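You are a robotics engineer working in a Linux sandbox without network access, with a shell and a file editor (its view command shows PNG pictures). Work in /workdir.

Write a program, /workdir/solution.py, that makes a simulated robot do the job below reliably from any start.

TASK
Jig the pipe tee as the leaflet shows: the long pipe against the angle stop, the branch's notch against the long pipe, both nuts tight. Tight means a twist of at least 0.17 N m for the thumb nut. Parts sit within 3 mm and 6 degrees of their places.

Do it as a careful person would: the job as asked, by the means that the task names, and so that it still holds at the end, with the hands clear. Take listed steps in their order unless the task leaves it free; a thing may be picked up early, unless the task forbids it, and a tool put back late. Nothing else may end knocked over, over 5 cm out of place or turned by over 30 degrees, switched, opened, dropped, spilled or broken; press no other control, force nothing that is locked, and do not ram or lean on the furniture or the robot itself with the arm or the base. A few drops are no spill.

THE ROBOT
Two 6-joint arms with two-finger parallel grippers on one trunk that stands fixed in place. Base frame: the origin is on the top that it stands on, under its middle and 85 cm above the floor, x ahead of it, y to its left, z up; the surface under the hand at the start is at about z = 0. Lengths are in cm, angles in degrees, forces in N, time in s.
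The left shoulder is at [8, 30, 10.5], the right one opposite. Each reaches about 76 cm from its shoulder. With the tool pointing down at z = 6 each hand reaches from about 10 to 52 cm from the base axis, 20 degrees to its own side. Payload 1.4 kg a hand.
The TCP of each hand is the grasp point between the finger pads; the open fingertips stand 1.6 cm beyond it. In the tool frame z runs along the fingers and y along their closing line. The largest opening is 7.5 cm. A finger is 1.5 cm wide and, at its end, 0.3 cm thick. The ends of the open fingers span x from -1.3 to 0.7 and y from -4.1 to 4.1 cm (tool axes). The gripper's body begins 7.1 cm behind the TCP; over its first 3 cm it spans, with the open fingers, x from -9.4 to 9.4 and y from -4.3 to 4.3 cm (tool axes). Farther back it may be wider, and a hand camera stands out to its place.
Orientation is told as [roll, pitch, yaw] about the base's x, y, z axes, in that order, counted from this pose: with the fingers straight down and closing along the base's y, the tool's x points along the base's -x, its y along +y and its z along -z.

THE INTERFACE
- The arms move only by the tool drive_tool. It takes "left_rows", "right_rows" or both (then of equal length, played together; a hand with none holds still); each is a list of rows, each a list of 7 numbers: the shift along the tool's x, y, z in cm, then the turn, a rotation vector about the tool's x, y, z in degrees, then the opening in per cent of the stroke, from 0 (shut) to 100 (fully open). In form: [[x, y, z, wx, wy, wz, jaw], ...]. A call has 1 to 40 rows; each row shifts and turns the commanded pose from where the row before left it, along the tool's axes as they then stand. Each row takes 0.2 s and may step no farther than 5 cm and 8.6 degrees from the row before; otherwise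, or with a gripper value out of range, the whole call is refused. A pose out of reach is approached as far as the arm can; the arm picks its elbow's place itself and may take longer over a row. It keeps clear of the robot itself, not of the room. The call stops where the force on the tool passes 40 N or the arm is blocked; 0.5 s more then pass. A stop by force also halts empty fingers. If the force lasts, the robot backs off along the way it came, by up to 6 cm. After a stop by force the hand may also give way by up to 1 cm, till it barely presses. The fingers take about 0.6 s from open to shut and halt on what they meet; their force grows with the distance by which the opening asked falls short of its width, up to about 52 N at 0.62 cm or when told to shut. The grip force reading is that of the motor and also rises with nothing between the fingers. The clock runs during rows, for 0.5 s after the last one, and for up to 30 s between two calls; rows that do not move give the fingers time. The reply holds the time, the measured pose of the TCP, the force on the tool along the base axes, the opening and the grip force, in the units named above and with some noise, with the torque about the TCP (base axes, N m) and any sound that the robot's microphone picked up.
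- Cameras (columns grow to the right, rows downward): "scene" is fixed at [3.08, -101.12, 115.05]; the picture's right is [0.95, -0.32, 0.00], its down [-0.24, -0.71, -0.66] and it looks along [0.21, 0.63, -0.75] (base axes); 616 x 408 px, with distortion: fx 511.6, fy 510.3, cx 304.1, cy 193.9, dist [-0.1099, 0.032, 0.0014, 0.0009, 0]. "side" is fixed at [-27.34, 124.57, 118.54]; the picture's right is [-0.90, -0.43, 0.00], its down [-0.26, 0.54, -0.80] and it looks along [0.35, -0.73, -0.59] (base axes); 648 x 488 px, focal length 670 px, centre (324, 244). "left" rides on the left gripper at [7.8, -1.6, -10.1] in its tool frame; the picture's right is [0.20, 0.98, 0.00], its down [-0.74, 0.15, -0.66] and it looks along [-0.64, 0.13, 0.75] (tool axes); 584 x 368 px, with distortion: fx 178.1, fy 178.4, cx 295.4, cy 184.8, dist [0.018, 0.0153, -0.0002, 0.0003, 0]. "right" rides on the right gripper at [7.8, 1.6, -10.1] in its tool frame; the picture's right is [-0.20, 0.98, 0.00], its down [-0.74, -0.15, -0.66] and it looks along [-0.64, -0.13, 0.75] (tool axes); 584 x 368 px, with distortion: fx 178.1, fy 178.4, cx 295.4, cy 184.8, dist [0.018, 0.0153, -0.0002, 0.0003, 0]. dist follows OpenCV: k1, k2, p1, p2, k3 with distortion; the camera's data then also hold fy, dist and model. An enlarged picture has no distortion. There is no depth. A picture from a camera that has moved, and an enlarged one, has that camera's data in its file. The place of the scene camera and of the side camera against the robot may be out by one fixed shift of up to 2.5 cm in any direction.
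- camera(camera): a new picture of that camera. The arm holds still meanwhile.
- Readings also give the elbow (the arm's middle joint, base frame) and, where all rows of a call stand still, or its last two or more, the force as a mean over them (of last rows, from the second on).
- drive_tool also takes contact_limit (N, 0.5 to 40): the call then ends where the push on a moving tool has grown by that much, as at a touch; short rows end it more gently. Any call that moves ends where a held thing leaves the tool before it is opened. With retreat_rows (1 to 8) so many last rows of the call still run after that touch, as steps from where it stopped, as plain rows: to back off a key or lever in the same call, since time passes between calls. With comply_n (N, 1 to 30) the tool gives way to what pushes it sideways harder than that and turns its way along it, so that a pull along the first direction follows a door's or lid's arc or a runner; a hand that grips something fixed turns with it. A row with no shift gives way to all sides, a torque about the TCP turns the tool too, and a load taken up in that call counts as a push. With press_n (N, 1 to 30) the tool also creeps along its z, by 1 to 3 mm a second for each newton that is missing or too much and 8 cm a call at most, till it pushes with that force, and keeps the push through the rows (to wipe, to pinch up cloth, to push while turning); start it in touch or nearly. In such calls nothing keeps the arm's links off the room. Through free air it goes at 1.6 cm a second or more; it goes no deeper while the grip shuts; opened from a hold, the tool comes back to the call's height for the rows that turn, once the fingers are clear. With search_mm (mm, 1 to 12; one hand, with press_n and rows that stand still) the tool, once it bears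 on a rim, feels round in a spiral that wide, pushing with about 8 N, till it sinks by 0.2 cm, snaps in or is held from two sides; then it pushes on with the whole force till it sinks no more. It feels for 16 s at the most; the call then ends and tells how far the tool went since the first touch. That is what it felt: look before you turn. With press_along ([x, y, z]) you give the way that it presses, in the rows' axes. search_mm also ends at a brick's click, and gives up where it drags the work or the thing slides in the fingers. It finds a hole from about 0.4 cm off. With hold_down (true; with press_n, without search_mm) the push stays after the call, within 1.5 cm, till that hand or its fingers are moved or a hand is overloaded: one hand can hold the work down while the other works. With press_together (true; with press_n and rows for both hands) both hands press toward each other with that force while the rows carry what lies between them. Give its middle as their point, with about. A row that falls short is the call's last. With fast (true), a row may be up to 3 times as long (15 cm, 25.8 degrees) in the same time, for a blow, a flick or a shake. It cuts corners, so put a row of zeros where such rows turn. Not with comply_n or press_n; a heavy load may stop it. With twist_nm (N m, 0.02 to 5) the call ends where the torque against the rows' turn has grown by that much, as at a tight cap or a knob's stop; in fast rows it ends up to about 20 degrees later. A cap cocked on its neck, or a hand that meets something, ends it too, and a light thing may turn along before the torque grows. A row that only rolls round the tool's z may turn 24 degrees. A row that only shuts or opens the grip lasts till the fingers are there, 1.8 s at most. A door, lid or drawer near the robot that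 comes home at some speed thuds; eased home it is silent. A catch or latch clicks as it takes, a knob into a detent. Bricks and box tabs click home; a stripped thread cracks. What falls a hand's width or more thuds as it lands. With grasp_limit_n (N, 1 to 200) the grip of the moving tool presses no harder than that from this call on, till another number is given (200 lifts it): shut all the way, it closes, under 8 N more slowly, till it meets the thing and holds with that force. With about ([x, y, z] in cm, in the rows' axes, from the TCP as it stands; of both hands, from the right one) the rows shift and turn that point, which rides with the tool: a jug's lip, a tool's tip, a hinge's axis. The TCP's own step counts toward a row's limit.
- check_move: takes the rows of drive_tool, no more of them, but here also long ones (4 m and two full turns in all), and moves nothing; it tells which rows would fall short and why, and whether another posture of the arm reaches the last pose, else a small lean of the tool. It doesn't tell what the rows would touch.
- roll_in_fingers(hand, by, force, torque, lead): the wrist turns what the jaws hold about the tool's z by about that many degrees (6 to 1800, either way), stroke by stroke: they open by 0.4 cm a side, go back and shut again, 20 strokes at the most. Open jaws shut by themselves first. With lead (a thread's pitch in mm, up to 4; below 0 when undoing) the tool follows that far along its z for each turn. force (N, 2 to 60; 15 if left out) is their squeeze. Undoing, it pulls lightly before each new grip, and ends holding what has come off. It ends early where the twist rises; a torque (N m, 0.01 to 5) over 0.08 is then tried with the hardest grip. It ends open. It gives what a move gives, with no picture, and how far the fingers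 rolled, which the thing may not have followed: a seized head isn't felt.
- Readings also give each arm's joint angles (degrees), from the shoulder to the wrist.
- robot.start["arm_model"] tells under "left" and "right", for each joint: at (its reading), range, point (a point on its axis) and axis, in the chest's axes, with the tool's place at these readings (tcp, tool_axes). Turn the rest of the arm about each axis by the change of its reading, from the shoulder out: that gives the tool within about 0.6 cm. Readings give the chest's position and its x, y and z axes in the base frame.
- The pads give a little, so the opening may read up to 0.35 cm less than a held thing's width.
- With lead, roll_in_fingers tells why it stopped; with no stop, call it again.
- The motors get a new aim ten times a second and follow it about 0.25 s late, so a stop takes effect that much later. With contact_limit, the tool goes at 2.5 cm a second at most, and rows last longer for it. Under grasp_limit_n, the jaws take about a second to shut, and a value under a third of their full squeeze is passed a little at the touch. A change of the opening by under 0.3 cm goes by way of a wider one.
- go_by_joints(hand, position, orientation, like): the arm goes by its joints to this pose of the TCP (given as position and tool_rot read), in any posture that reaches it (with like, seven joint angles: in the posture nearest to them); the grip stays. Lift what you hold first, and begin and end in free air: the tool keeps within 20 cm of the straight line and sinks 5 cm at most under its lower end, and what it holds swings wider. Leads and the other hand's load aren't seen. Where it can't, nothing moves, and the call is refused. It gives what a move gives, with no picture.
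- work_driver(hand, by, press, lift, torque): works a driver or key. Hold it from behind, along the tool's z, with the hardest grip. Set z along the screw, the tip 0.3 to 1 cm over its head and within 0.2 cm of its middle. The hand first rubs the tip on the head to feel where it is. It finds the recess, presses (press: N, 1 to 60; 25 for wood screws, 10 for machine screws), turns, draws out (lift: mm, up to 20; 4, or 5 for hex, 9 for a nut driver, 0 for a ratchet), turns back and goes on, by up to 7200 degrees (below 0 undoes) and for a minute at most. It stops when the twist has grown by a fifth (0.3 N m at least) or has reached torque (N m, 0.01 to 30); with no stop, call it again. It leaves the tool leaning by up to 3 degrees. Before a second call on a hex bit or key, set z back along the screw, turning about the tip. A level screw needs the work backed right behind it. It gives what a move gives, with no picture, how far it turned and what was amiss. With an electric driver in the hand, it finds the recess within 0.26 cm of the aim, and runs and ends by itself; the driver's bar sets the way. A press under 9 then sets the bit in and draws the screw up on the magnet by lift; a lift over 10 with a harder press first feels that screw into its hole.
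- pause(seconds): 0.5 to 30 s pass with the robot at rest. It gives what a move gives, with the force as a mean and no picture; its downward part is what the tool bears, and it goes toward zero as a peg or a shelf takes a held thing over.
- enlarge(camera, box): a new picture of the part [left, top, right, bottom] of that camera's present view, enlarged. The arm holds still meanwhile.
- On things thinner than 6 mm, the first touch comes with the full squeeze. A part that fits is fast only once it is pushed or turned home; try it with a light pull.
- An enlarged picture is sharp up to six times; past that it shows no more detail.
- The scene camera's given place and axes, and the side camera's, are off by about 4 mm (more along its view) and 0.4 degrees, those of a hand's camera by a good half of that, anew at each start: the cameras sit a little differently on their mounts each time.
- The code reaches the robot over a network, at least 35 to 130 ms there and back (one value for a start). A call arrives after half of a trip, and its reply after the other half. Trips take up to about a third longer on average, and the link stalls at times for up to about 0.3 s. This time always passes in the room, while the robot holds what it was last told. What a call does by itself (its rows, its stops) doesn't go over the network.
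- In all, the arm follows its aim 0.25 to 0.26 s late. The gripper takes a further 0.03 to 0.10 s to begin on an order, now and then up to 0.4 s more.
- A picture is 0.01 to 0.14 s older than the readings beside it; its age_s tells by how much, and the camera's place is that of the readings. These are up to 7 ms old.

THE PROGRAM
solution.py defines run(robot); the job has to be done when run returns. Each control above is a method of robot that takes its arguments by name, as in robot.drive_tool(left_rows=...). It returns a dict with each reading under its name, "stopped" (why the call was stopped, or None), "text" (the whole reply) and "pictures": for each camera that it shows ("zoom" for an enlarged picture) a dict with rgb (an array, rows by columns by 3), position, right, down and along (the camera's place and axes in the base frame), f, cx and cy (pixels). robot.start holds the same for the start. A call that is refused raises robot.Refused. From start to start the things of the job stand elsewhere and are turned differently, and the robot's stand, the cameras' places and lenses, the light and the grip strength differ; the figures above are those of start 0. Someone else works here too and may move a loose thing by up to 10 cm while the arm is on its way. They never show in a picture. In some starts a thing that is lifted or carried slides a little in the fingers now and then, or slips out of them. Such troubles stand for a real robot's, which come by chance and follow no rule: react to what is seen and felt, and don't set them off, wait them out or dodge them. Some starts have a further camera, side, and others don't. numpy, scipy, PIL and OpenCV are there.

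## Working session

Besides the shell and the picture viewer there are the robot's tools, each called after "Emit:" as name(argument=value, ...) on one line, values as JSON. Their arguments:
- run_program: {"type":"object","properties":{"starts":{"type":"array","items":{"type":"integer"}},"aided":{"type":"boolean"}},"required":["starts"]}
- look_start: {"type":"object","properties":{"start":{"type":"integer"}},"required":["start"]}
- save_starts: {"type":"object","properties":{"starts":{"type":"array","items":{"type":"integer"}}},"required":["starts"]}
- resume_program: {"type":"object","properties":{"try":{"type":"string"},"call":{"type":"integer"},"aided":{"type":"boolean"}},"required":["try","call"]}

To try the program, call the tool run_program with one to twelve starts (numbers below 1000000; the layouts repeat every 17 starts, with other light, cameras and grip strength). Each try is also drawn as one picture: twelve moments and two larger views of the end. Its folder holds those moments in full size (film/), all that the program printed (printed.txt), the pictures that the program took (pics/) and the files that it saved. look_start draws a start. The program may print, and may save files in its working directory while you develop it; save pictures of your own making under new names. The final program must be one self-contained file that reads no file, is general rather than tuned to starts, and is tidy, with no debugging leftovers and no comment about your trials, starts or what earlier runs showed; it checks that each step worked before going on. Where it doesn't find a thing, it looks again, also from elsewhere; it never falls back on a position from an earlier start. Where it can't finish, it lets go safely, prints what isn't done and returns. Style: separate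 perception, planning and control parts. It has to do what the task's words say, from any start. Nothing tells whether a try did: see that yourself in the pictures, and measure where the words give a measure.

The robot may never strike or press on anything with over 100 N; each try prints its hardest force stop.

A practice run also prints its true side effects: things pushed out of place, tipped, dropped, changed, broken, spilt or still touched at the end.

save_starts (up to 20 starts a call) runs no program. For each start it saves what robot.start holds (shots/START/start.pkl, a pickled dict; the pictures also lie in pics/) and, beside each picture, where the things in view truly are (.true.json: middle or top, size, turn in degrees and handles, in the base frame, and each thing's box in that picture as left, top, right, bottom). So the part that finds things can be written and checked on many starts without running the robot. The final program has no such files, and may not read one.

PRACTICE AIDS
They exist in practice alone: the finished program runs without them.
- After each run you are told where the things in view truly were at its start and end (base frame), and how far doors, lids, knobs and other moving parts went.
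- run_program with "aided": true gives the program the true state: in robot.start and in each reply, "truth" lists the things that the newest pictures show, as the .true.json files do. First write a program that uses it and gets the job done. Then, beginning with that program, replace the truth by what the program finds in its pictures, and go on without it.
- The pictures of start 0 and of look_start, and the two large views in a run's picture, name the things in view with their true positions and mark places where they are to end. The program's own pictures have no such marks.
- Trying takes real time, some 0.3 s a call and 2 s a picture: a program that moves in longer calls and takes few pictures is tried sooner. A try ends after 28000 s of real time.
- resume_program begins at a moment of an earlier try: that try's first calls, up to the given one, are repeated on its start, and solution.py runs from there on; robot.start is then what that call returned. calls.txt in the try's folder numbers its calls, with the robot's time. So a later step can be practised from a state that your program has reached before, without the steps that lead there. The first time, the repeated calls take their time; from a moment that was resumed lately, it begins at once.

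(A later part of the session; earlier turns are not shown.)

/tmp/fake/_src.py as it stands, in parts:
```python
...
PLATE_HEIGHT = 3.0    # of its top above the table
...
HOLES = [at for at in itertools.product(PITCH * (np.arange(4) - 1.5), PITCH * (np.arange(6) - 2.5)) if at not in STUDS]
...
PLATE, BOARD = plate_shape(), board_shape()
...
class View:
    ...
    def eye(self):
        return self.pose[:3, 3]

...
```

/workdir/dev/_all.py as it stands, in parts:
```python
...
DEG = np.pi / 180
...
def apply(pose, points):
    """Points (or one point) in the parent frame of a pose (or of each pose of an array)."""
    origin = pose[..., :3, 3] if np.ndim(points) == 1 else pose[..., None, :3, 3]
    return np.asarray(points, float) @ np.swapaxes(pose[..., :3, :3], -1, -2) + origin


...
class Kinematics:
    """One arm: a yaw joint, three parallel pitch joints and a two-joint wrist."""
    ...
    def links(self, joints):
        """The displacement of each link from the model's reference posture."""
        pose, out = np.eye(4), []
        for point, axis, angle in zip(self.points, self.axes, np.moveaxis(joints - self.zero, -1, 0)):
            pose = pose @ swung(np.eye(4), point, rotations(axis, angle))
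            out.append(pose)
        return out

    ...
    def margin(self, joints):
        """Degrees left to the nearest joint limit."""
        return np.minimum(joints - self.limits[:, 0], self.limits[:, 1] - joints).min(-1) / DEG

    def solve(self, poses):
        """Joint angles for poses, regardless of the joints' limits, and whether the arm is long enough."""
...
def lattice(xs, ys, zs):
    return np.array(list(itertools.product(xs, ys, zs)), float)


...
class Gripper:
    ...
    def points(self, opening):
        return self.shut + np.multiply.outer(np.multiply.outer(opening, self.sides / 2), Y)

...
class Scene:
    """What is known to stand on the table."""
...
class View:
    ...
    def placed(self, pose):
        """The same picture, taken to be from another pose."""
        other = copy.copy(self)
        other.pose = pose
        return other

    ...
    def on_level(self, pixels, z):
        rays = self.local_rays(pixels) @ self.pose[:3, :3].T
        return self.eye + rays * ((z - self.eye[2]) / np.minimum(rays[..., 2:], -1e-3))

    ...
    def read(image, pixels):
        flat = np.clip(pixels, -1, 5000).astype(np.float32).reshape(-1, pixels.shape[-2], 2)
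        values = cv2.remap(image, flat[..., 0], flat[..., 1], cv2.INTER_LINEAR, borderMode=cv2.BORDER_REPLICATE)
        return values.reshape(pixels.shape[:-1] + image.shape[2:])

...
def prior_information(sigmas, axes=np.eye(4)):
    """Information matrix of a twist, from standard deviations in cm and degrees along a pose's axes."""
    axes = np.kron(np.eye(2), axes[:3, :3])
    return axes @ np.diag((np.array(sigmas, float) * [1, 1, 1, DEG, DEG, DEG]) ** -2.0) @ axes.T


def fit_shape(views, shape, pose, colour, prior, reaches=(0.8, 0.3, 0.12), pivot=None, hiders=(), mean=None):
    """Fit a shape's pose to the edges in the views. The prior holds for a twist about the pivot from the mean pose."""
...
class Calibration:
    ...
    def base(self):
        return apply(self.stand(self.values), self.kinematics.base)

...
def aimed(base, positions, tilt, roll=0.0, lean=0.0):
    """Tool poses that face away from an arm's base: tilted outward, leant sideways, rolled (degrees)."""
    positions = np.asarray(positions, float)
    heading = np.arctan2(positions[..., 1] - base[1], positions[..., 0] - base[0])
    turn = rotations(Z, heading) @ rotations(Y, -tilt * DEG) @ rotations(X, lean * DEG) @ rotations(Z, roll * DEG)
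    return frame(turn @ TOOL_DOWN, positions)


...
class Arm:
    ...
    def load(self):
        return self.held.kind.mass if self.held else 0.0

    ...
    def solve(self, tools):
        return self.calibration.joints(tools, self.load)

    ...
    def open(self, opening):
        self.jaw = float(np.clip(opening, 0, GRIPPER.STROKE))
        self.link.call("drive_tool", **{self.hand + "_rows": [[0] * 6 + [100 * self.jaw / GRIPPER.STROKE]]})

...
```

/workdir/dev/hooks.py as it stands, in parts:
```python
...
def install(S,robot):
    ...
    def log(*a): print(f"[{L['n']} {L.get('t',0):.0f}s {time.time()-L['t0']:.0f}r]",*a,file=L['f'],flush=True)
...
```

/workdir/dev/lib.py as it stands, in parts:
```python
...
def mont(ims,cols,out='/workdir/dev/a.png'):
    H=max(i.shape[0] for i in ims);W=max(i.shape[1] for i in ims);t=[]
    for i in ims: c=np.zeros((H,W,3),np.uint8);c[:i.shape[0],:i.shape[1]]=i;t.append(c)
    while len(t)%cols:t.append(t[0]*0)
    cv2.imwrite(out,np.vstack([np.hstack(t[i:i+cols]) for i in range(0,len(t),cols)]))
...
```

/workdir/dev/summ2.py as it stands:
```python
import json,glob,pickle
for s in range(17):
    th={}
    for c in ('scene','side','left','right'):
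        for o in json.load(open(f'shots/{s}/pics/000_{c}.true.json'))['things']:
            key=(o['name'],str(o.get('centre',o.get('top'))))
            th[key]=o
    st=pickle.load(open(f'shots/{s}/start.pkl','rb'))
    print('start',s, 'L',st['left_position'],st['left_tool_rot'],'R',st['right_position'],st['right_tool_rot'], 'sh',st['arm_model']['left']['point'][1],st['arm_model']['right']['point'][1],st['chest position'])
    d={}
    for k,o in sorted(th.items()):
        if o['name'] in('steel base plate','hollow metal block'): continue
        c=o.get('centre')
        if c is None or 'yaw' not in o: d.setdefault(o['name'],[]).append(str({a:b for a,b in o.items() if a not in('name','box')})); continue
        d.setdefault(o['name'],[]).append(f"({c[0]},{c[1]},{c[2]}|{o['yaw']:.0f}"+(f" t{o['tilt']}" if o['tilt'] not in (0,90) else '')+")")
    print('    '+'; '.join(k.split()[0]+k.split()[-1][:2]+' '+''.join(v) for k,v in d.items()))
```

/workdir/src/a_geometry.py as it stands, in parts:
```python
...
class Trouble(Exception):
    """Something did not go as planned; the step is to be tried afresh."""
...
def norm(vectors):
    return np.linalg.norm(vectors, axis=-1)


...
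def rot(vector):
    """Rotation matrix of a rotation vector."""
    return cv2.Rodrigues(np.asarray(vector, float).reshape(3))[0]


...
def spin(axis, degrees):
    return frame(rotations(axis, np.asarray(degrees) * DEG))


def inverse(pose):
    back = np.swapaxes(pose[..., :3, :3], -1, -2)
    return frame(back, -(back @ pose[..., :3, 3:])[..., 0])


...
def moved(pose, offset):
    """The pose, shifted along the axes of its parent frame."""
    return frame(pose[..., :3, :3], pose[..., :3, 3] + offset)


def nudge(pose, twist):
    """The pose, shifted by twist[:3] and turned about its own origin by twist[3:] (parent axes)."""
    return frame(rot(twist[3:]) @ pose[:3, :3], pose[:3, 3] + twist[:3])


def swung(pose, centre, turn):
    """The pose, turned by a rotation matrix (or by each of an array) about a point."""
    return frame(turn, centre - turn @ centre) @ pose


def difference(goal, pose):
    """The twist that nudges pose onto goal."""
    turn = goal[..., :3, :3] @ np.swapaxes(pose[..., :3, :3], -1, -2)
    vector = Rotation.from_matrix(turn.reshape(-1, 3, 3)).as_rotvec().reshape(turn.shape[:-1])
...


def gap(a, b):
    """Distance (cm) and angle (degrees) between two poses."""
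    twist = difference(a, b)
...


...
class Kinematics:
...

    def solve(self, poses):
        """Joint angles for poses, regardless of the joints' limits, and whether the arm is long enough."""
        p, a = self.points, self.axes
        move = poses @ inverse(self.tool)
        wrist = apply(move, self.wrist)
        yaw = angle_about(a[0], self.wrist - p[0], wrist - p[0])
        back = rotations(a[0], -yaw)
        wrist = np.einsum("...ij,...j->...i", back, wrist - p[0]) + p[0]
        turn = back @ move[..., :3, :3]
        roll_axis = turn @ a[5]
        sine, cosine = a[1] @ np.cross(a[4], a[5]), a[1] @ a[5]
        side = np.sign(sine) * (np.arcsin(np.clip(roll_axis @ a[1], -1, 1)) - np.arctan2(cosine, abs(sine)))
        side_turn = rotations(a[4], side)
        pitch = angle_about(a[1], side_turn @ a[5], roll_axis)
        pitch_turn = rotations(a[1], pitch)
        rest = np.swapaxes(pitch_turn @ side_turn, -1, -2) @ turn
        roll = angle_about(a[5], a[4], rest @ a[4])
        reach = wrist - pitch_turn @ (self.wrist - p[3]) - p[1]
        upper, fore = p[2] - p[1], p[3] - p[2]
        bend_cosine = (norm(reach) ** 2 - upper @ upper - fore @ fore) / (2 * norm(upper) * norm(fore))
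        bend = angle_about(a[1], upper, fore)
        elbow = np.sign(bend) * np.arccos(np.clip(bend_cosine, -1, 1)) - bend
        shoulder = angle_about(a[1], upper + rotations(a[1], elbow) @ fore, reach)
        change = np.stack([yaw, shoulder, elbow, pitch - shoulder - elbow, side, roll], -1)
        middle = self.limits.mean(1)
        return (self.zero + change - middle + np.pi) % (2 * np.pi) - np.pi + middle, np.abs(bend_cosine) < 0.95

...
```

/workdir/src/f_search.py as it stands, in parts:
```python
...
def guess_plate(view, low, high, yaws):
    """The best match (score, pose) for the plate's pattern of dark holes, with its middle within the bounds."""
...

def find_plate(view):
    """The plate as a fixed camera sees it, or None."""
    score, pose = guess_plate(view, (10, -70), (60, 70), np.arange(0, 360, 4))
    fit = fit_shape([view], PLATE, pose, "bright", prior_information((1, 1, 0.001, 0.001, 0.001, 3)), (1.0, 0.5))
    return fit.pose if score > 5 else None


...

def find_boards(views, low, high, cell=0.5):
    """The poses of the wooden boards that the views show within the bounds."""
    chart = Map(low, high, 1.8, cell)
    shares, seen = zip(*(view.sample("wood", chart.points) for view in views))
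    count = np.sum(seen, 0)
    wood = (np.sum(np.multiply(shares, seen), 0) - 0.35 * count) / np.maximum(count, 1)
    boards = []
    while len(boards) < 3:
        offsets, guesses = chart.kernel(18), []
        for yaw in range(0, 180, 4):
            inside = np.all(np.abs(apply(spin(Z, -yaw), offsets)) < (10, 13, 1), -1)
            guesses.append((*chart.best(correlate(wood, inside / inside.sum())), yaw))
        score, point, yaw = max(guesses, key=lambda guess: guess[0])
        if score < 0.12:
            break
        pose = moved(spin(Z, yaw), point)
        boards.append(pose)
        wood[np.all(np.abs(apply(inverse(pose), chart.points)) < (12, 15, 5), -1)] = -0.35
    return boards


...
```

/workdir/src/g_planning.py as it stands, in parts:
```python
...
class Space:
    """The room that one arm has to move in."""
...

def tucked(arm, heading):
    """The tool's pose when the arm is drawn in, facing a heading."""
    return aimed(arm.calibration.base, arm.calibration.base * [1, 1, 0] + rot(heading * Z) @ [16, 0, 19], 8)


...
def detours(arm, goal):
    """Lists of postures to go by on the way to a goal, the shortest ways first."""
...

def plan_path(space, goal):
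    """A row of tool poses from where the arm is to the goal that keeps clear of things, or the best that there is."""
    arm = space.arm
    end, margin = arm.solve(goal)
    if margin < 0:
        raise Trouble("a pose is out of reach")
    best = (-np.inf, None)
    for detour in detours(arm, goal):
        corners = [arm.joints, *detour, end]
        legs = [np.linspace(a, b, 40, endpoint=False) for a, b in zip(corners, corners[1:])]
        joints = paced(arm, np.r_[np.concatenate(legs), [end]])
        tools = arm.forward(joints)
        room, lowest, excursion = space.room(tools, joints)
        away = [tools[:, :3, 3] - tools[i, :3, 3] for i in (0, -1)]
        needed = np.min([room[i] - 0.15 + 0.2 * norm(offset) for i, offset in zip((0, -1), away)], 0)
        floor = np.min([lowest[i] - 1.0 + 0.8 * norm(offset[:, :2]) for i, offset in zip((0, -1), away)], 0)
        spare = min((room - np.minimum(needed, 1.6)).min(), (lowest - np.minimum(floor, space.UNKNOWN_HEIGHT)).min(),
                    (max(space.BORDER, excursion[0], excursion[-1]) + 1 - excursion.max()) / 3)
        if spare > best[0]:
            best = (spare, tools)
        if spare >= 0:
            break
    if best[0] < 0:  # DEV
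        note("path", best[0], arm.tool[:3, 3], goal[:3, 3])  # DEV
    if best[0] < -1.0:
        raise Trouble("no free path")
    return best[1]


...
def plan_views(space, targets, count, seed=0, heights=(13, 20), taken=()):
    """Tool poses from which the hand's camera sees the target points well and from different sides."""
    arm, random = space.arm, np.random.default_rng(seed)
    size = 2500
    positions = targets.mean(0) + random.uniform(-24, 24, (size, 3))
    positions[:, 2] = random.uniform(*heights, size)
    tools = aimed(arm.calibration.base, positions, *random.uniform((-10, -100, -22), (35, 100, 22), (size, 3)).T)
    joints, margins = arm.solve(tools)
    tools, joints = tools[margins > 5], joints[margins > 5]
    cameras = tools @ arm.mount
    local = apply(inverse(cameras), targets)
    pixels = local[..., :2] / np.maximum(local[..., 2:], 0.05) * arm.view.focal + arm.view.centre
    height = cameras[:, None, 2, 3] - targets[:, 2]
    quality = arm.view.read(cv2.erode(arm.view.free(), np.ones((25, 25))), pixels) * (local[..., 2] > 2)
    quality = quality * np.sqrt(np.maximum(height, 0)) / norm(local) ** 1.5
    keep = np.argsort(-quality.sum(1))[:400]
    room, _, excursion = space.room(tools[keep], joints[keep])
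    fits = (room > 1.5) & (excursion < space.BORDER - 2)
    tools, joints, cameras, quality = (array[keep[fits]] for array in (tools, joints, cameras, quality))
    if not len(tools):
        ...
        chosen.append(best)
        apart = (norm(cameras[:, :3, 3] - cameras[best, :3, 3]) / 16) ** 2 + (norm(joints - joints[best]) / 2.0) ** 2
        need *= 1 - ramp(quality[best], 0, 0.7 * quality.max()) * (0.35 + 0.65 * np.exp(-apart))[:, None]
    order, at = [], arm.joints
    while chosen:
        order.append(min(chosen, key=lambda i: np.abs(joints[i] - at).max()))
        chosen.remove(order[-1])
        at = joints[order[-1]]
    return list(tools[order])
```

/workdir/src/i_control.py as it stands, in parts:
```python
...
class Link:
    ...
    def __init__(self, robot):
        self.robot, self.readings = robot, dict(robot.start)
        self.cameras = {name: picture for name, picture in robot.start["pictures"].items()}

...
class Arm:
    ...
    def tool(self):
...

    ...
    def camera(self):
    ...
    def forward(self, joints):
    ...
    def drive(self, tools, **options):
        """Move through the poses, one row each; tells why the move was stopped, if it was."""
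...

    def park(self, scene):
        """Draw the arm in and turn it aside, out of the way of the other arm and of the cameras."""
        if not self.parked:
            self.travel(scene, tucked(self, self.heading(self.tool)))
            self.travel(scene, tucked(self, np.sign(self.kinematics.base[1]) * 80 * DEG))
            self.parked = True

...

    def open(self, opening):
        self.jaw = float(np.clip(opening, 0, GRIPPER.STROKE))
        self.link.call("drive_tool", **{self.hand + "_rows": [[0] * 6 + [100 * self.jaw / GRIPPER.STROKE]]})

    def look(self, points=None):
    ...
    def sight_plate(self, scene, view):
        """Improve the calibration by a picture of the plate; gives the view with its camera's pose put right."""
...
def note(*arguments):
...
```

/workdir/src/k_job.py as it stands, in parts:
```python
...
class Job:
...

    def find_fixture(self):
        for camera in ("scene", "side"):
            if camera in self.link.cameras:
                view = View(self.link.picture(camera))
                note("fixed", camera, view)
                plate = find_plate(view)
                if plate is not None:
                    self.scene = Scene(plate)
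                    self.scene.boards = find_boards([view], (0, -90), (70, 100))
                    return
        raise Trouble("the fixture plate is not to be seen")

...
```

```bash
cd /workdir && python dev/summ2.py | cut -c1-900
```

```text
start 0 L [39.86, 29.73, 12.86] [-0.3, -0.2, 0.3] R [39.88, -29.79, 13.09] [0.2, -0.3, -0.3] sh [8.0, 29.99, 0.0] [8.0, -29.99, 0.0] [-0.01, -0.0, 10.49]
    anglest (22.6,26.0,4.4|-90); bridgecl (19.9,-47.8,2.6|-66); fixturepl (32.5,-9.0,5.3|-90); lockingpi (19.1,8.2,2.8|-180)(38.7,9.2,2.8|-23); longpi (33.4,-38.0,3.3|-98); notchedpi (37.9,-48.2,3.3|-98); pipebo (32.7,-43.0,1.2|-98); thumbnu (21.3,18.8,2.9|-147)(26.1,18.5,2.9|-171); toolingbo (32.5,21.5,1.1|-90); veebl (29.0,26.0,3.0|-90)(41.0,26.0,3.0|-90)(41.5,33.7,2.1|-176)
start 1 L [21.62, 62.39, 13.59] [3.7, -3.9, -1.3] R [39.94, -29.77, 13.11] [0.3, -0.3, 0.5] sh [7.04, 31.71, -0.01] [8.0, -29.99, 0.01] [-0.01, 0.01, 10.5]
    anglest (21.8,45.2,4.4|104); axisbu {'centre': [3.5, 76.2, 6.0], 'handles': [[3.5, 76.2, 6.4]], 'moves': 'slides', 'axis': [0.0, 0.0, -1.0], 'now': -0.0, 'shut_open': [0.0, 0.4]}; bridgecl (31.4,-36.1,1.0|8); emergencykn {'centre': [9.0, 68.4, 8.2], 'handles': [[9.0, 68.4, 8.6]], 'moves': 'slides', 'axis': [0.0, 0.0, -1.0], 'now': 0.0, 'shut_open': [0.0, 0.7]}; gasno (51.3,-47.8,2.7|-30); lockingpi (19.3,24.2,2.8|-166)(36.4,24.0,2.8|154); longpi (28.2,-19.9,3.3|-78); notchedpi (36.0,-28.0,3.3|-78); pipebo (29.3,-24.9,1.2|-78); thumbnu (23.9,33.4,2.9|-79)(31.6,36.9,2.9|-150); toolingbo (32.1,41.1,1.1|-79); veebl (27.8,44.9,3.0|-79)(33.7,46.0,3.0|-79)(39.6,47.2,3.0|-79)
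start 2 L [39.97, 29.73, 11.45] [-0.3, -0.5, 0.2] R [39.81, -29.78, 13.08] [0.2, -0.1, -0.4] sh [8.0, 29.99, 0.0] [8.0, -29.99, 0.0] [-0.01, 0.02, 10.49]
    anglest (21.2,34.3,4.4|-90); bridgecl (32.3,-41.5,1.8|-39 t25); gasno (51.3,-52.8,2.7|-30); lockingpi (24.0,42.8,2.8|177)(35.3,40.7,2.8|10); longpi (27.2,-25.0,3.3|-80); notchedpi (34.6,-33.4,3.3|-80); pipebo (28.1,-30.0,1.2|-80); steelst (28.0,-54.0,0.3|-87); thumbnu (20.2,21.1,2.9|-73)(36.9,25.7,2.9|166); toolingbo (31.1,29.7,1.1|-90); veebl (27.6,34.3,3.0|-90)(33.6,34.2,3.0|-90)(39.6,34.2,3.0|-90)
start 3 L [39.87, 29.7, 13.17] [-0.3, -0.2, 0.3] R [39.87, -29.76, 13.09] [0.3, -0.3, -0.3] sh [8.0, 29.99, 0.0] [8.0, -29.99, 0.0] [0.0, 0.01, 10.52]
    anglest (20.6,28.0,4.4|-107); bridgecl (19.3,-47.7,2.6|-77); fixturepl (32.5,-9.0,5.3|-90); lockingpi (29.5,14.4,3.2|-107)(35.2,12.7,3.2|-107); longpi (32.0,-37.3,3.3|-97); notchedpi (36.7,-47.4,3.3|-97); pipebo (31.4,-42.3,1.2|-97); thumbnu (17.5,21.4,2.9|20)(23.9,13.9,2.9|66); toolingbo (28.8,20.9,1.1|-107); veebl (26.8,26.2,3.0|-107)(32.5,24.5,3.0|-107)(38.3,22.7,3.0|-107)
start 4 L [39.79, 29.75, 13.18] [-0.2, -0.1, 0.3] R [39.83, -29.78, 13.11] [0.3, -0.2, -0.3] sh [8.0, 29.99, 0.0] [8.0, -29.99, 0.0] [-0.01, 0.01, 10.49]
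    anglest (20.2,30.7,4.4|-99); bridgecl (18.0,-46.8,1.8|-32 t25); fixturepl (32.5,-9.0,5.3|-90); lockingpi (19.3,0.6,2.8|-29)(39.2,10.3,2.8|-164); longpi (31.7,-38.3,3.3|-93); notchedpi (37.1,-48.1,3.3|-93); pipebo (31.4,-43.4,1.2|-93); thumbnu (18.2,22.4,2.9|135)(32.1,22.0,2.9|156); toolingbo (29.2,24.7,1.1|-99); veebl (26.5,29.7,3.0|-99)(30.9,9.6,2.1|8)(38.3,27.8,3.0|-99)
start 5 L [6.97, 57.06, 13.18] [0.2, 0.3, 0.3] R [39.92, -29.77, 13.12] [0.4, -0.3, 0.0] sh [6.4, 31.96, 0.0] [8.0, -29.99, 0.0] [0.0, 0.0, 10.51]
    anglest (19.9,54.4,4.4|-86); bridgecl (19.9,-9.1,1.8|-144 t25); emergencykn {'centre': [9.0, 83.4, 8.2], 'handles': [[9.0, 83.4, 8.6]], 'moves': 'slides', 'axis': [0.0, 0.0, -1.0], 'now': 0.0, 'shut_open': [0.0, 0.7]}; gasno (51.3,-32.8,2.7|-30); lockingpi (19.3,34.2,2.8|65)(21.8,61.1,2.8|-178); longpi (33.8,-3.1,3.3|-93); notchedpi (39.3,-12.9,3.3|-93); pipebo (33.6,-8.2,1.2|-93); steelst (27.5,-50.0,0.3|-95)(28.0,-34.0,0.3|-87); thumbnu (19.9,44.5,2.9|-169)(26.1,47.2,2.9|73); veebl (26.3,54.9,3.0|-86)(32.4,63.8,2.1|4)(38.3,55.7,3.0|-86)
start 6 L [39.65, 29.71, 13.66] [-0.3, 0.3, 0.2] R [39.79, -29.78, 12.97] [0.2, 0.5, -0.3] sh [8.0, 29.99, 0.0] [8.0, -29.99, 0.0] [-0.01, 0.01, 10.51]
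    anglest (22.6,31.0,4.4|-90); bridgecl (19.4,-45.2,1.8|-124 t25); fixturepl (32.5,-4.0,5.3|-90); lockingpi (36.8,38.2,2.8|179)(41.0,20.5,3.2|-90); longpi (26.2,-30.3,3.3|-94); notchedpi (31.5,-40.1,3.3|-94); pipebo (25.9,-35.3,1.2|-94); thumbnu (29.8,19.0,2.9|23)(32.6,24.0,2.9|69); toolingbo (32.5,26.5,1.1|-90); veebl (27.5,42.3,1.4|176)(35.0,31.0,3.0|-90)(41.0,31.0,3.0|-90)
start 7 L [15.88, 53.96, 13.33] [0.5, 0.3, 0.3] R [39.76, -29.71, 12.99] [0.3, 0.4, -0.2] sh [7.03, 31.71, 0.0] [8.0, -29.99, 0.0] [0.0, -0.0, 10.5]
    anglest (17.2,48.9,4.4|-89); bridgecl (26.3,-32.5,1.3|75 t8); emergencykn {'centre': [9.0, 73.4, 8.2], 'handles': [[9.0, 73.4, 8.6]], 'moves': 'slides', 'axis': [0.0, 0.0, -1.0], 'now': 0.0, 'shut_open': [0.0, 0.7]}; gasno (51.3,-42.8,2.7|-30); lockingpi (18.0,18.4,2.8|-57)(39.7,29.4,2.8|61); longpi (32.8,-15.0,3.3|-89); notchedpi (39.0,-24.3,3.3|-89); pipebo (33.0,-20.1,1.2|-89); steelst (28.0,-44.0,0.3|-87); thumbnu (19.3,39.0,2.9|-172)(23.8,38.5,2.9|-89); toolingbo (27.2,44.6,1.1|-89); veebl (23.6,49.0,3.0|-89)(29.6,49.1,3.0|-89)(35.6,49.3,3.0|-89)
start 8 L [39.88, 29.74, 13.41] [-0.3, -0.1, 0.2] R [39.76, -29.73, 13.21] [0.3, 0.0, -0.3] sh [8.0, 29.99, 0.0] [8.0, -29.99, 0.0] [-0.01, -0.0, 10.49]
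    anglest (22.6,26.0,4.4|-90); bridgecl (20.7,-42.8,1.8|36 t25); fixturepl (32.5,-9.0,5.3|-90); lockingpi (19.3,9.3,2.8|-154)(34.3,10.2,2.8|8); longpi (34.0,-33.7,3.3|-88); notchedpi (40.2,-43.0,3.3|-88); pipebo (34.2,-38.8,1.2|-88); thumbnu (23.1,17.4,2.9|-139)(31.0,18.1,2.9|-158); toolingbo (32.5,21.5,1.1|-90); veebl (27.2,33.6,2.1|-177)(35.0,26.0,3.0|-90)(37.7,36.4,1.4|172)
start 9 L [19.76, 52.17, 12.15] [0.3, 0.4, 0.2] R [39.82, -29.79, 13.09] [0.3, -0.2, -0.3] sh [7.28, 31.54, 0.0] [8.0, -29.99, 0.0] [0.02, 0.0, 10.49]
    anglest (18.1,33.2,4.4|-84); axisbu {'centre': [3.5, 71.2, 6.0], 'handles': [[3.5, 71.2, 6.4]], 'moves': 'slides', 'axis': [0.0, 0.0, -1.0], 'now': -0.0, 'shut_open': [0.0, 0.4]}; bridgecl (20.2,-32.5,1.8|19 t25); emergencykn {'centre': [9.0, 63.4, 8.2], 'handles': [[9.0, 63.4, 8.6]], 'moves': 'slides', 'axis': [0.0, 0.0, -1.0], 'now': 0.0, 'shut_open': [0.0, 0.7]}; gasno (51.3,-52.8,2.7|-30); lockingpi (29.6,43.0,2.8|-62)(31.4,24.1,3.2|-154); longpi (34.7,-26.3,3.3|-100); notchedpi (38.9,-36.6,3.3|-100); pipebo (33.9,-31.3,1.2|-100); thumbnu (19.6,22.8,2.9|-84)(26.6,24.2,2.9|50); toolingbo (28.4,29.7,1.1|-84); veebl (19.3,42.7,2.1|-180)(36.4,35.0,3.0|-84)(39.3,43.9,2.1|-2)
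start 10 L [8.6, 64.2, 12.71] [0.4, 0.4, 0.2] R [39.92, -29.79, 13.11] [0.3, -0.3, -0.2] sh [6.41, 31.96, 0.0] [8.0, -29.99, 0.0] [-0.01, -0.01, 10.51]
    anglest (21.4,67.4,4.4|-72); bridgecl (18.6,-10.0,1.8|101 t25); gasno (51.3,-22.8,2.7|-30); lockingpi (30.6,54.0,2.8|118)(38.7,48.8,2.8|-178); longpi (23.9,5.8,3.3|-79); notchedpi (31.5,-2.4,3.3|-79); steelst (27.5,-40.0,0.3|-95)(28.0,-24.0,0.3|-87); thumbnu (25.0,57.5,2.9|-72)(34.4,64.2,2.9|-43); torchtr {'centre': [43.9, -53.5, 5.3], 'handles': [[43.9, -53.5, 5.7]], 'moves': 'slides', 'axis': [0.0, 0.0, -1.0], 'now': -0.0, 'shut_open': [0.0, 0.3]}; veebl (27.5,69.3,3.0|-72)(33.2,71.2,3.0|-72)(38.9,73.0,3.0|-72); weldingto (54.9,-43.3,2.7|-30)
start 11 L [39.9, 29.75, 13.17] [-0.2, -0.3, 0.3] R [39.79, -29.73, 13.12] [0.3, 0.0, -0.2] sh [8.0, 29.99, 0.0] [8.0, -29.99, 0.0] [0.02, -0.0, 10.5]
    anglest (19.0,26.4,4.4|-82); bridgecl (39.4,-27.4,1.0|21); fixturepl (32.5,-9.0,5.3|-90); lockingpi (22.7,11.5,2.8|23)(32.8,17.9,3.2|-82); longpi (33.3,-34.7,3.3|-89); notchedpi (39.3,-44.2,3.3|-89); pipebo (33.4,-39.8,1.2|-89); thumbnu (22.0,20.2,2.9|87)(27.8,20.2,2.9|-34); toolingbo (29.4,23.4,1.1|-82); veebl (25.3,27.4,3.0|-82)(31.3,28.2,3.0|-82)(37.2,29.1,3.0|-82)
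start 12 L [39.94, 29.77, 11.58] [-0.3, -0.3, 0.2] R [39.94, -29.74, 13.1] [0.3, -0.4, -0.1] sh [8.0, 29.99, 0.0] [8.0, -29.99, 0.0] [0.01, 0.0, 10.5]
    anglest (18.6,25.9,4.4|77); bridgecl (32.8,-26.5,1.1|-17); fixturepl (32.5,-9.0,5.3|-90); lockingpi (25.8,11.3,2.8|76)(36.3,9.5,2.8|-87); longpi (30.3,-34.7,3.3|-106); notchedpi (33.4,-45.4,3.3|-106); pipebo (28.9,-39.6,1.2|-106); thumbnu (18.0,18.7,2.9|89)(25.3,17.5,2.9|13); toolingbo (27.2,22.6,1.1|-94); veebl (20.9,10.1,2.1|158)(30.0,26.9,3.0|-94)(36.0,26.5,3.0|-94)
start 13 L [39.6, 29.75, 13.3] [-0.3, 0.3, 0.3] R [39.69, -29.75, 13.16] [0.2, 0.2, -0.5] sh [8.0, 29.99, 0.0] [8.0, -29.99, 0.0] [0.0, 0.01, 10.5]
    anglest (22.6,36.0,4.4|-90); bridgecl (23.8,-41.6,1.0|-160); gasno (51.3,-52.8,2.7|-30); lockingpi (28.3,18.5,2.8|-94)(32.7,20.5,2.8|154); longpi (33.0,-24.0,3.3|-89); notchedpi (39.2,-33.3,3.3|-89); pipebo (33.2,-29.0,1.2|-89); steelst (28.0,-54.0,0.3|-87); thumbnu (28.0,26.9,2.9|115)(33.2,28.9,2.9|-127); toolingbo (32.5,31.5,1.1|-90); veebl (29.0,36.0,3.0|-90)(34.2,43.6,2.1|4)(35.0,36.0,3.0|-90)
start 14 L [39.78, 29.72, 13.2] [-0.2, 0.0, 0.2] R [39.86, -29.75, 13.13] [0.2, -0.2, -0.2] sh [8.0, 29.99, 0.0] [8.0, -29.99, 0.0] [-0.0, 0.01, 10.49]
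    anglest (22.6,41.0,4.4|-90); bridgecl (30.9,-35.2,1.0|180); fixturepl (32.5,6.0,5.3|-90); gasno (51.3,-47.8,2.7|-30); lockingpi (18.4,30.6,2.8|-57)(34.6,24.2,2.8|-68); longpi (29.2,-19.0,3.3|-90); notchedpi (35.1,-28.5,3.3|-90); pipebo (29.2,-24.1,1.2|-90); steelst (28.0,-49.0,0.3|-87); thumbnu (23.0,30.5,2.9|-90)(27.3,28.9,2.9|-41); toolingbo (32.5,36.5,1.1|-90); veebl (29.0,41.0,3.0|-90)(35.0,41.0,3.0|-90)(41.0,41.0,3.0|-90)
start 15 L [39.86, 29.75, 13.05] [-0.2, -0.2, 0.3] R [40.0, -29.77, 13.05] [0.3, -0.5, -0.2] sh [8.0, 29.99, 0.0] [8.0, -29.99, 0.0] [0.0, -0.02, 10.51]
    anglest (17.9,28.4,4.4|-89); bridgecl (22.1,-51.7,1.3|-143 t7); fixturepl (32.5,-9.0,5.3|-90); lockingpi (26.1,9.7,2.8|14)(33.5,9.0,2.8|-164); longpi (33.6,-34.7,3.3|-91); notchedpi (39.3,-44.3,3.3|-91); pipebo (33.5,-39.8,1.2|-91); thumbnu (17.9,21.5,2.9|57)(24.0,21.1,2.9|-118); toolingbo (27.8,24.1,1.1|-89); veebl (24.3,28.5,3.0|-89)(30.3,28.6,3.0|-89)(36.3,28.7,3.0|-89)
start 16 L [39.86, 29.73, 13.16] [-0.3, -0.2, 0.2] R [39.9, -29.77, 13.11] [0.2, -0.3, -0.3] sh [8.0, 29.99, 0.0] [8.0, -29.99, 0.0] [-0.01, -0.01, 10.5]
    anglest (22.6,76.0,4.4|-90); bridgecl (11.6,2.6,1.0|98); fixturepl (32.5,41.0,5.3|-90); lockingpi (25.4,60.1,2.8|84)(35.0,65.5,3.2|-90); longpi (23.3,16.3,3.3|-76); notchedpi (31.2,8.4,3.3|-76); steelst (27.5,-30.0,0.3|-95); thumbnu (23.0,65.5,2.9|-90)(29.0,65.5,2.9|-90); torchtr {'centre': [43.9, -43.5, 5.3], 'handles': [[43.9, -43.5, 5.7]], 'moves': 'slides', 'axis': [0.0, 0.0, -1.0], 'now': -0.0, 'shut_open': [0.0, 0.3]}; veebl (29.0,76.0,3.0|-90)(31.1,83.9,2.1|168)(35.0,76.0,3.0|-90); weldingto (54.9,-33.3,2.7|-30)
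```

```bash
cd /workdir && ls runs/008_start24/pics runs/008_start19/pics | head -50; cat > dev/t.py <<'E'
from lib import *
ims=[]
for s in (17,19,21,22,24,25):
    f=sorted(glob.glob(f'runs/008_start{s}/pics/*scene.png'))[-1];ims.append(cv2.imread(f))
mont(ims,3)
E
python dev/t.py
```

```text
runs/008_start19/pics:
000_left.json
000_left.png
000_right.json
000_right.png
000_scene.json
000_scene.png
000_side.json
000_side.png
007_scene.json
007_scene.png
011_zoom.json
011_zoom.png
013_zoom.json
013_zoom.png
016_zoom.json
016_zoom.png
018_zoom.json
018_zoom.png
021_zoom.json
021_zoom.png
024_zoom.json
024_zoom.png
026_zoom.json
026_zoom.png
029_zoom.json
029_zoom.png
031_zoom.json
031_zoom.png
034_zoom.json
034_zoom.png
041_zoom.json
041_zoom.png
043_right.json
043_right.png
046_zoom.json
046_zoom.png
048_zoom.json
048_zoom.png
051_zoom.json
051_zoom.png

runs/008_start24/pics:
000_left.json
000_left.png
000_right.json
000_right.png
000_scene.json
000_scene.png
000_side.json
```

View /workdir/dev/a.png

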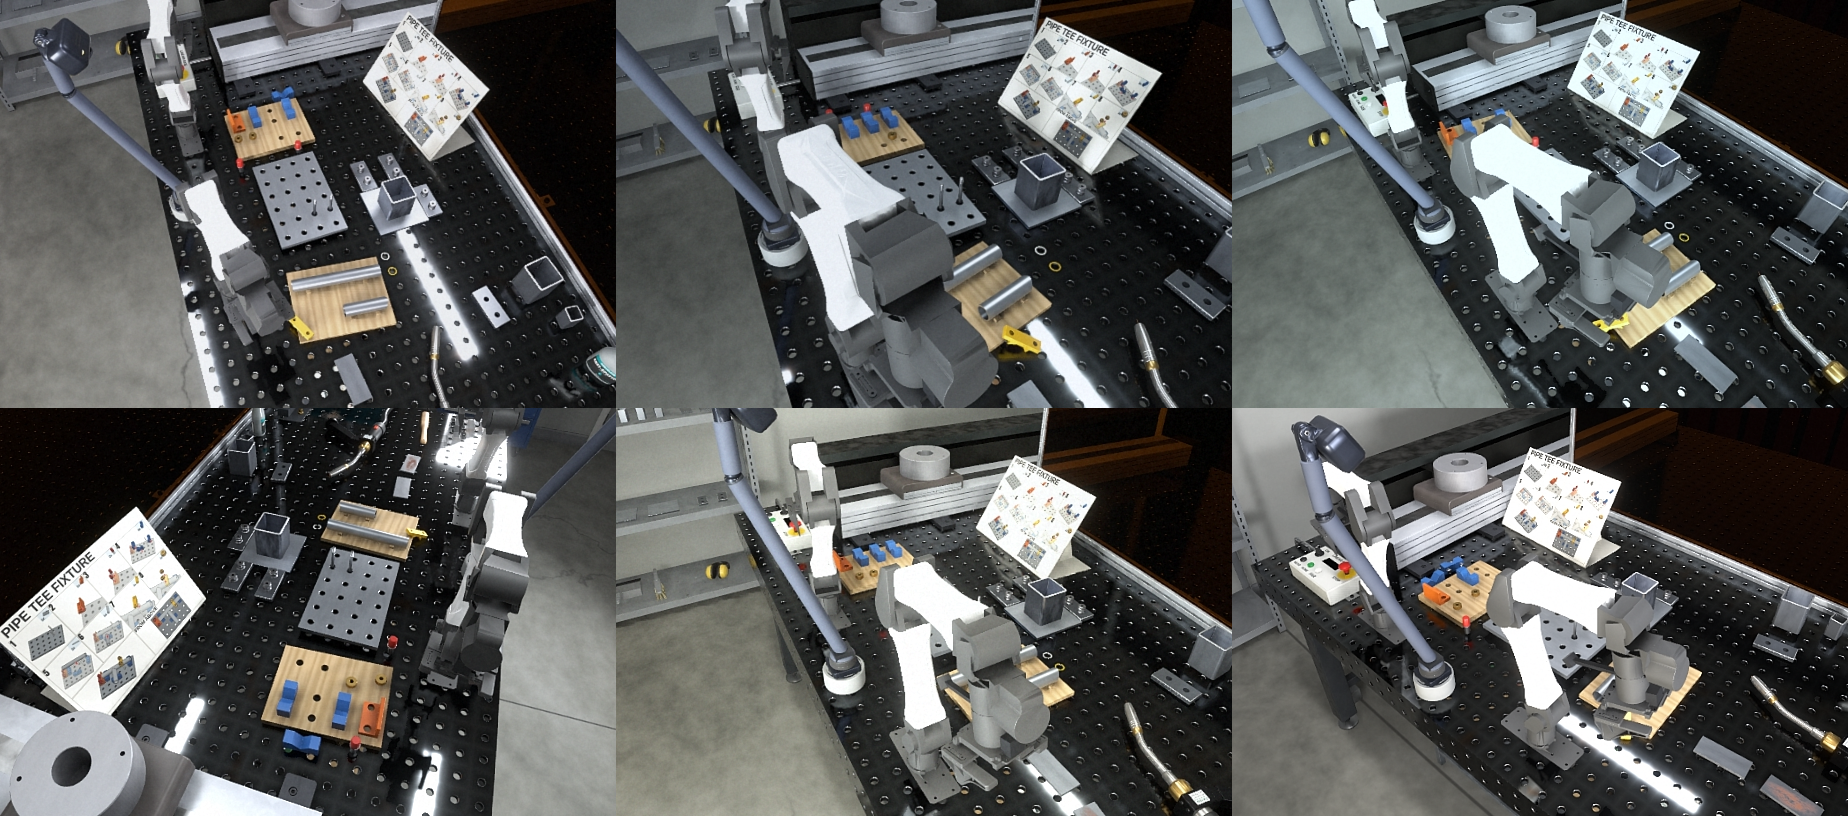

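```bash
cd /workdir && cat > dev/t.py <<'E'
from lib import *
o=pickle.load(open('runs/008_start17/out.pkl','rb'))
for c,k,r in o['calls'][-3:]:
    print(c,len(k.get('left_rows',[])),r['text'][:900]);print()
st=pickle.load(open('shots/0/start.pkl','rb'))
K=Kinematics(st['arm_model']['left'],np.array(st['chest position']));print(K.limits/DEG,K.zero/DEG,K.points,K.axes)
for r,z,t in((16,19,8),(18,19,12),(20,20,15),(20,22,20),(24,25,25),(24,28,30),(28,30,35),(14,16,5)):
    T=aimed(K.base,K.base+[r,0,z],t);q,ok=K.solve(T);print(r,z,t,q/DEG,ok,K.margin(q),'elbow',apply(K.links(q)[1],K.points[2]))
E
python dev/t.py; grep -n "File\|line" runs/008_start21/log.txt runs/008_start19/log.txt| cut -c1-200
```

```text
enlarge 0 2.22 times; it has an f, cx and cy of its own

drive_tool 21 time_s: 39.0
left_position: [11.37, 13.94, 23.36]
left_tool_rot: [44.2, 11.9, -143.4]
left_contact_force: [1.4, 0.3, -0.6]
left_moment: [0.0, 0.03, -0.03]
left_opening: 7.51
left_gripper_force: 0.0
left_joint angles: [122.9, -32.0, 0.0, 116.0, 87.4, 134.8, -28.9]
left_elbow: [12.48, 40.11, 32.9]
left hand out of reach, approached as far as the arm can: row 3 (row 3: joint 4 at its end (1 is at the shoulder); short by 2.0 cm and 3.0 degrees)
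right_position: [8.78, -45.58, 19.03]
right_tool_rot: [-0.4, -8.1, -79.4]
right_contact_force: [-0.2, 0.2, 0.2]
right_moment: [-0.03, -0.01, -0.02]
right_opening: 7.51
right_gripper_force: 0.0
right_joint angles: [-79.4, -20.1, 0.0, 105.0, 87.0, 90.4, 0.0]
right_elbow: [4.71, -23.09, 35.31]
left joints allow a turn about the tool's z of: [0.0, -180.0]
chest position: [0.0, -0.0, 10.49]
chest axes: [[1.0, 0.0, 0.0], [0.0, 1.0, 0.0], [0.0, 0.0, 1.0]]

drive_tool 21 time_s: 39.9
left_position: [11.49, 13.84, 23.77]
left_tool_rot: [44.9, 11.4, -143.0]
left_contact_force: [0.3, 0.9, -1.3]
left_moment: [0.06, 0.06, 0.0]
left_opening: 7.51
left_gripper_force: 0.1
left_joint angles: [122.5, -32.0, 0.0, 115.1, 87.5, 135.2, -29.0]
left_elbow: [12.48, 40.11, 32.9]
left hand out of reach, approached as far as the arm can: row 1 (row 1: joint 4 at its end (1 is at the shoulder); short by 0.7 cm and 1.0 degrees)
right_position: [8.78, -45.58, 19.03]
right_tool_rot: [-0.4, -8.1, -79.4]
right_contact_force: [1.5, 0.5, -0.1]
right_moment: [0.02, 0.01, -0.03]
right_opening: 7.51
right_gripper_force: 0.1
right_joint angles: [-79.4, -20.1, 0.0, 105.0, 87.0, 90.4, 0.0]
right_elbow: [4.71, -23.09, 35.31]
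left joints allow a turn about the tool's z of: [0.0, -180.0]
chest position: [0.0, -0.0, 10.49]
chest axes: [[1.0, 0.0, 0.0], [0.0, 1.0, 0.0], [0.0, 0.0, 1.0]]

[[-148.  173.]
 [ -88.  118.]
 [   2.  175.]
 [ -88.   88.]
 [   2.  178.]
 [-118.  118.]] [ 0.27 24.83 73.32 81.65 89.72  0.53] [[ 5.99 30.    6.4 ]
 [ 7.99 29.99 10.49]
 [19.08 29.93 34.45]
 [44.18 29.81 36.92]
 [48.15 29.8  29.53]
 [44.22 29.8  25.99]] [[ 0.  0. -1.]
 [ 0.  1.  0.]
 [ 0.  1.  0.]
 [ 0.  1.  0.]
 [ 1. -0.  0.]
 [-0.  0.  1.]]
16 19 8 [  0.01 -19.67 104.8   86.87  90.     0.01] True 1.1307595383460078 elbow [-0.89 29.99 35.35]
18 19 12 [  0.01 -19.05 104.38  82.67  90.     0.01] True 5.32811182361607 elbow [-0.63 29.99 35.45]
20 20 15 [  0.01 -16.91 100.73  81.18  90.01   0.01] True 6.82382867570017 elbow [ 0.31 29.99 35.75]
20 22 20 [  0.01 -19.71  98.26  81.45  90.01   0.01] True 6.554465278633125 elbow [-0.91 29.99 35.35]
24 25 25 [  0.01 -13.35  87.5   80.85  90.01   0.01] True 7.152657598812582 elbow [ 1.9  29.99 36.18]
24 28 30 [  0.01 -14.31  81.75  82.56  90.01   0.01] True 5.437996076922867 elbow [ 1.47 29.99 36.07]
28 30 35 [ 0.01 -8.67 74.17 79.51 90.01  0.01] True 8.494257328660984 elbow [ 4.01 29.99 36.59]
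14 16 5 [  0.01 -23.01 114.1   83.9   90.     0.01] True 4.096294438916675 elbow [-2.33 29.99 34.79]
runs/008_start21/log.txt:11:  File "solution.py", line 12, in run
runs/008_start21/log.txt:14:  File "_src.py", line 1332, in calibrate
runs/008_start21/log.txt:17:  File "_src.py", line 1259, in visit
runs/008_start21/log.txt:20:  File "_src.py", line 1253, in park
runs/008_start21/log.txt:23:  File "_src.py", line 1269, in travel
runs/008_start21/log.txt:26:  File "_src.py", line 1065, in plan_path
runs/008_start19/log.txt:15:  File "solution.py", line 12, in run
runs/008_start19/log.txt:18:  File "_src.py", line 1332, in calibrate
runs/008_start19/log.txt:21:  File "_src.py", line 1263, in visit
runs/008_start19/log.txt:24:  File "_src.py", line 1269, in travel
runs/008_start19/log.txt:27:  File "_src.py", line 1065, in plan_path
```

```bash
cd /workdir && python - <<'E'
import re
def sub(f,a,b,c=1):
    s=open(f).read();assert a in s,(f,a);open(f,'w').write(s.replace(a,b,c))
g='src/g_planning.py'
sub(g,'''def tucked(arm, heading):
    """The tool's pose when the arm is drawn in, facing a heading."""
    return aimed(arm.calibration.base, arm.calibration.base * [1, 1, 0] + rot(heading * Z) @ [16, 0, 19], 8)
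''','''TUCKED, LOOKOUT = (16, 19, 14), (23, 26, 29)  # stances: the tool's distance from the base, its height and its tilt


def stance(arm, shape, heading):
    """Joint angles for a stance, facing a heading."""
    (distance, height, tilt), base = shape, arm.kinematics.base
    return arm.kinematics.solve(aimed(base, base + rot(heading * Z) @ [distance, 0, height], tilt))[0]
''')
sub(g,'''def plan_path(space, goal):
    """A row of tool poses from where the arm is to the goal that keeps clear of things, or the best that there is."""
    arm = space.arm
    end, margin = arm.solve(goal)
    if margin < 0:
        raise Trouble("a pose is out of reach")
    best = (-np.inf, None)
    for detour in detours(arm, goal):
        corners = [arm.joints, *detour, end]
''','''def plan_path(space, end):
    """A row of tool poses from where the arm is to a posture that keeps clear of things, or the best that there is."""
    arm = space.arm
    goal = arm.forward(end)
    best = (-np.inf, None)
    for detour in detours(arm, goal):
        corners = [arm.joints, *(arm.kinematics.eased(joints, 4) for joints in detour), end]
''')
sub(g,"        tools = arm.forward(joints)\n        room, lowest","        tools = arm.forward(np.r_[joints[:1], arm.kinematics.eased(joints[1:], 2)])\n        room, lowest")
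sub(g,'"""Tool poses from which the hand\'s camera sees','"""Postures from which the hand\'s camera sees')
sub(g,"    return list(tools[order])","    return list(joints[order])")
sub(g,"    tools, joints = tools[margins > 5], joints[margins > 5]\n","    tools, joints = tools[margins > 5], joints[margins > 5]\n    if not len(tools):\n        return []\n")
sub('src/a_geometry.py','''    def solve(self, poses):''','''    def eased(self, joints, margin):
        """The joint angles, kept so many degrees from their limits."""
        return np.clip(joints, self.limits[:, 0] + margin * DEG, self.limits[:, 1] - margin * DEG)

    def solve(self, poses):''')
c='src/i_control.py'
s=open(c).read()
i=s.index('    def park(');j=s.index('    def open(')
s=s[:i]+'''    def posture(self, tool):
        joints, margin = self.solve(tool)
        if margin < 0:
            raise Trouble(f"a pose is out of the {self.hand} arm's reach")
        return joints

    def park(self, scene):
        """Draw the arm in and turn it aside, out of the way of the other arm."""
        if not self.parked:
            self.travel(scene, stance(self, TUCKED, self.heading(self.tool)))
            self.travel(scene, stance(self, TUCKED, np.sign(self.kinematics.base[1]) * 80 * DEG))
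            self.parked = True

    def visit(self, scene, joints):
        """Take a posture in the work area, with the other arm out of the way."""
        self.partner.park(scene)
        if self.parked:
            self.parked = False
            self.travel(scene, stance(self, TUCKED, self.heading(self.forward(joints))))
        self.travel(scene, joints)

    def travel(self, scene, joints):
        """Go to a posture through free air."""
        for _ in range(2):
            stopped = self.drive(plan_path(Space(scene, self), joints)[1:])
            distance, angle = gap(self.tool, self.forward(joints))
            if distance < 2 and angle < 5:
                return
        raise Trouble(f"the {self.hand} hand did not get to its goal ({stopped})")

'''+s[j:]
s=s.replace("        self.cameras = {name: picture for name, picture in robot.start[\"pictures\"].items()}","        self.cameras = dict(robot.start[\"pictures\"])")
open(c,'w').write(s)
f='src/f_search.py'
s=open(f).read()
i=s.index('def find_plate(');j=s.index('def find_boards(')
s=s[:i]+'''def plate_guesses(view, tool, leans, low, high, yaws):
    """Poses at which the plate may appear to a hand's camera that leans by so many degrees, the likeliest first."""
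    guesses = []
    for lean in lattice(leans, leans, [0]):
        error = swung(np.eye(4), tool[:3, 3], rot(lean * DEG))
        score, pose = guess_plate(view.placed(error @ view.pose), low, high, yaws)
        guesses.append((score, inverse(error) @ pose))
    return [pose for score, pose in sorted(guesses, key=lambda guess: -guess[0])]


def fit_plate(view, plate, tool, hiders=(), afresh=False):
    """Where the plate appears to a hand's camera; afresh, with no trust in the camera's pose."""
    starts, reaches = [plate], (0.5, 0.2, 0.1)
    if afresh:
        yaws = np.arctan2(plate[1, 0], plate[0, 0]) / DEG + np.arange(-6, 7, 3)
        starts = plate_guesses(view, tool, np.arange(-7.5, 8, 3), plate[:2, 3] - 7, plate[:2, 3] + 7, yaws)[:5]
        reaches = (1.2, 0.8, 0.5, 0.25, 0.1)
    prior = prior_information((0.8, 0.8, 0.8, 3, 3, 3))
    fits = [fit_shape([view], PLATE, start, "bright", prior, reaches, tool[:3, 3], hiders) for start in starts]
    return max(fits, key=lambda fit: fit.support)


def find_plate(view, tool):
    """Roughly the plate's pose, if it is anywhere in the view of a hand's camera."""
    ahead = view.on_level(view.centre * [1, 0.6], PLATE_HEIGHT)[:2]
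    guess = plate_guesses(view, tool, (-4, 0, 4), ahead - 32, ahead + 32, np.arange(0, 360, 4))[0]
    fit = fit_plate(view, levelled(guess, PLATE_HEIGHT), tool, afresh=True)
    note("found", fit.support, fit.count, fit.pose[:3, 3], fit.pose[:3, 0])
    return levelled(fit.pose, PLATE_HEIGHT) if fit.support > 0.55 and fit.count > 300 else None


'''+s[j:]
open(f,'w').write(s)
sub('src/a_geometry.py','def nudge(','''def levelled(pose, height):
    """The upright pose at a height with the same place and heading."""
    return moved(spin(Z, np.arctan2(pose[1, 0], pose[0, 0]) / DEG), np.r_[pose[:2, 3], height])


def nudge(''')
k='src/k_job.py'
s=open(k).read()
i=s.index('    def find_fixture(')
s=s[:i]+'''    def look_out(self, arm, heading):
        """A wide view from high up; the heading counts in degrees towards the arm's own side."""
        arm.visit(self.scene, stance(arm, LOOKOUT, np.sign(arm.kinematics.base[1]) * heading * DEG))
        return arm.look()

    def find_fixture(self):
        """Look round until two views agree on the plate's place."""
        seen = []
        for arm, heading in itertools.product(self.arms, (-15, -45, 15, 45)):
            plate = find_plate(self.look_out(arm, heading), arm.tool)
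            if plate is not None:
                for other in seen:
                    distance, angle = gap(plate, other)
                    if distance < 3.5 and angle < 10:
                        self.scene = Scene(nudge(plate, difference(other, plate) / 2))
                        return
                seen.append(plate)
        raise Trouble("the fixture plate is not to be seen")

    def calibrate(self, arm):
        targets = apply(self.scene.plate, np.c_[HOLES, np.zeros(len(HOLES))])
        for seed in range(3):
            missing = 6 - len(arm.calibration.sightings)
            for joints in plan_views(Space(self.scene, arm), targets, missing, seed, (15, 20)):
                arm.visit(self.scene, joints)
                arm.sight_plate(self.scene, arm.look(apply(self.scene.plate, lattice((-12, 12), (-17, 17), [0]))))

    def survey(self, arm, centre, count):
        targets = centre * [1, 1, 0] + lattice(np.arange(-15, 16, 5), np.arange(-17.5, 18, 5), [2.5])
        views = []
        for joints in plan_views(Space(self.scene, arm), targets, count):
            arm.visit(self.scene, joints)
            views.append(arm.look(targets))
        return views
'''
open(k,'w').write(s)
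E
cat > solution.py <<'E'
import sys; sys.path[:0]=['/workdir/dev']
from hooks import *
def run(robot):
    S=load();L=install(S,robot);log=L['log'];out=dict(truth=robot.start.get('truth'),survey=[],over=[])
    try:
        job=L['job']=S.Job(robot)
        job.find_fixture();sc=job.scene;log('plate',sc.plate[:3,3],sc.plate[:2,0])
        over=[]
        arms=[a for a in job.arms if S.norm(a.kinematics.base-sc.plate[:3,3])<62]
        for a in arms:
            job.calibrate(a)
            for h in (-50,0,50): over.append(job.look_out(a,h))
        out['over']=[L['meta'](v) for v in over]
        sc.boards=S.find_boards(over,(0,-80),(65,100));log('boards',[b[:2,3] for b in sc.boards])
        for b in sorted(sc.boards,key=lambda b:b[1,3]):
            a=min(arms,key=lambda a:S.norm(a.calibration.base-b[:3,3]))
            vs=job.survey(a,b[:3,3],4);out['survey'].append([L['meta'](v) for v in vs]);log('surveyed',a.hand,len(vs))
        out['cal']=[(a.calibration.values,a.calibration.sightings,a.kinematics) for a in job.arms];out['plate']=sc.plate;out['boards']=sc.boards
    except Exception: log(traceback.format_exc());print(traceback.format_exc()[-300:])
    out['notes']=L['notes'];out['calls']=L['calls'];pickle.dump(out,open('out.pkl','wb'));print('real',time.time()-L['t0'],'cpu',time.process_time())
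E
python dev/fake.py 3 | tail -20
```

```text
_all.Trouble: the fixture plate is not to be seen

real 49.98699998855591 cpu 51.434737101
[4 8s 6r] found 0.17531617499046767 497 [50.58 55.31  8.47] [ 0.18 -0.98 -0.12]
[6 10s 14r] found 0.17871504302811633 446 [52.54 32.04  7.37] [-0.95  0.3  -0.08]
[8 13s 20r] found 0.17876243930901214 496 [31.92 74.67  8.22] [ 0.65 -0.75 -0.11]
[10 15s 26r] found 0.14970727852528076 549 [ 4.67 86.07  5.06] [0.94 0.29 0.19]
[15 24s 32r] found 0.12837464325325088 337 [31.65  3.2   6.59] [-0.88  0.46  0.1 ]
[17 26s 39r] found 0.12888705711333415 342 [11.87 12.04  6.59] [-0.99 -0.03  0.13]
[19 29s 44r] found 0.14049284714199692 536 [ 59.66 -14.94   3.16] [-0.99 -0.04  0.16]
[21 31s 50r] found 0.1267458735406871 532 [ 49.74 -42.77   5.57] [ 0.3  -0.95 -0.06]
[21 31s 50r] Traceback (most recent call last):
  File "/workdir/solution.py", line 7, in run
    job.find_fixture();sc=job.scene;log('plate',sc.plate[:3,3],sc.plate[:2,0])
    ~~~~~~~~~~~~~~~~^^
  File "_src.py", line 1357, in find_fixture
    raise Trouble("the fixture plate is not to be seen")
_all.Trouble: the fixture plate is not to be seen
```

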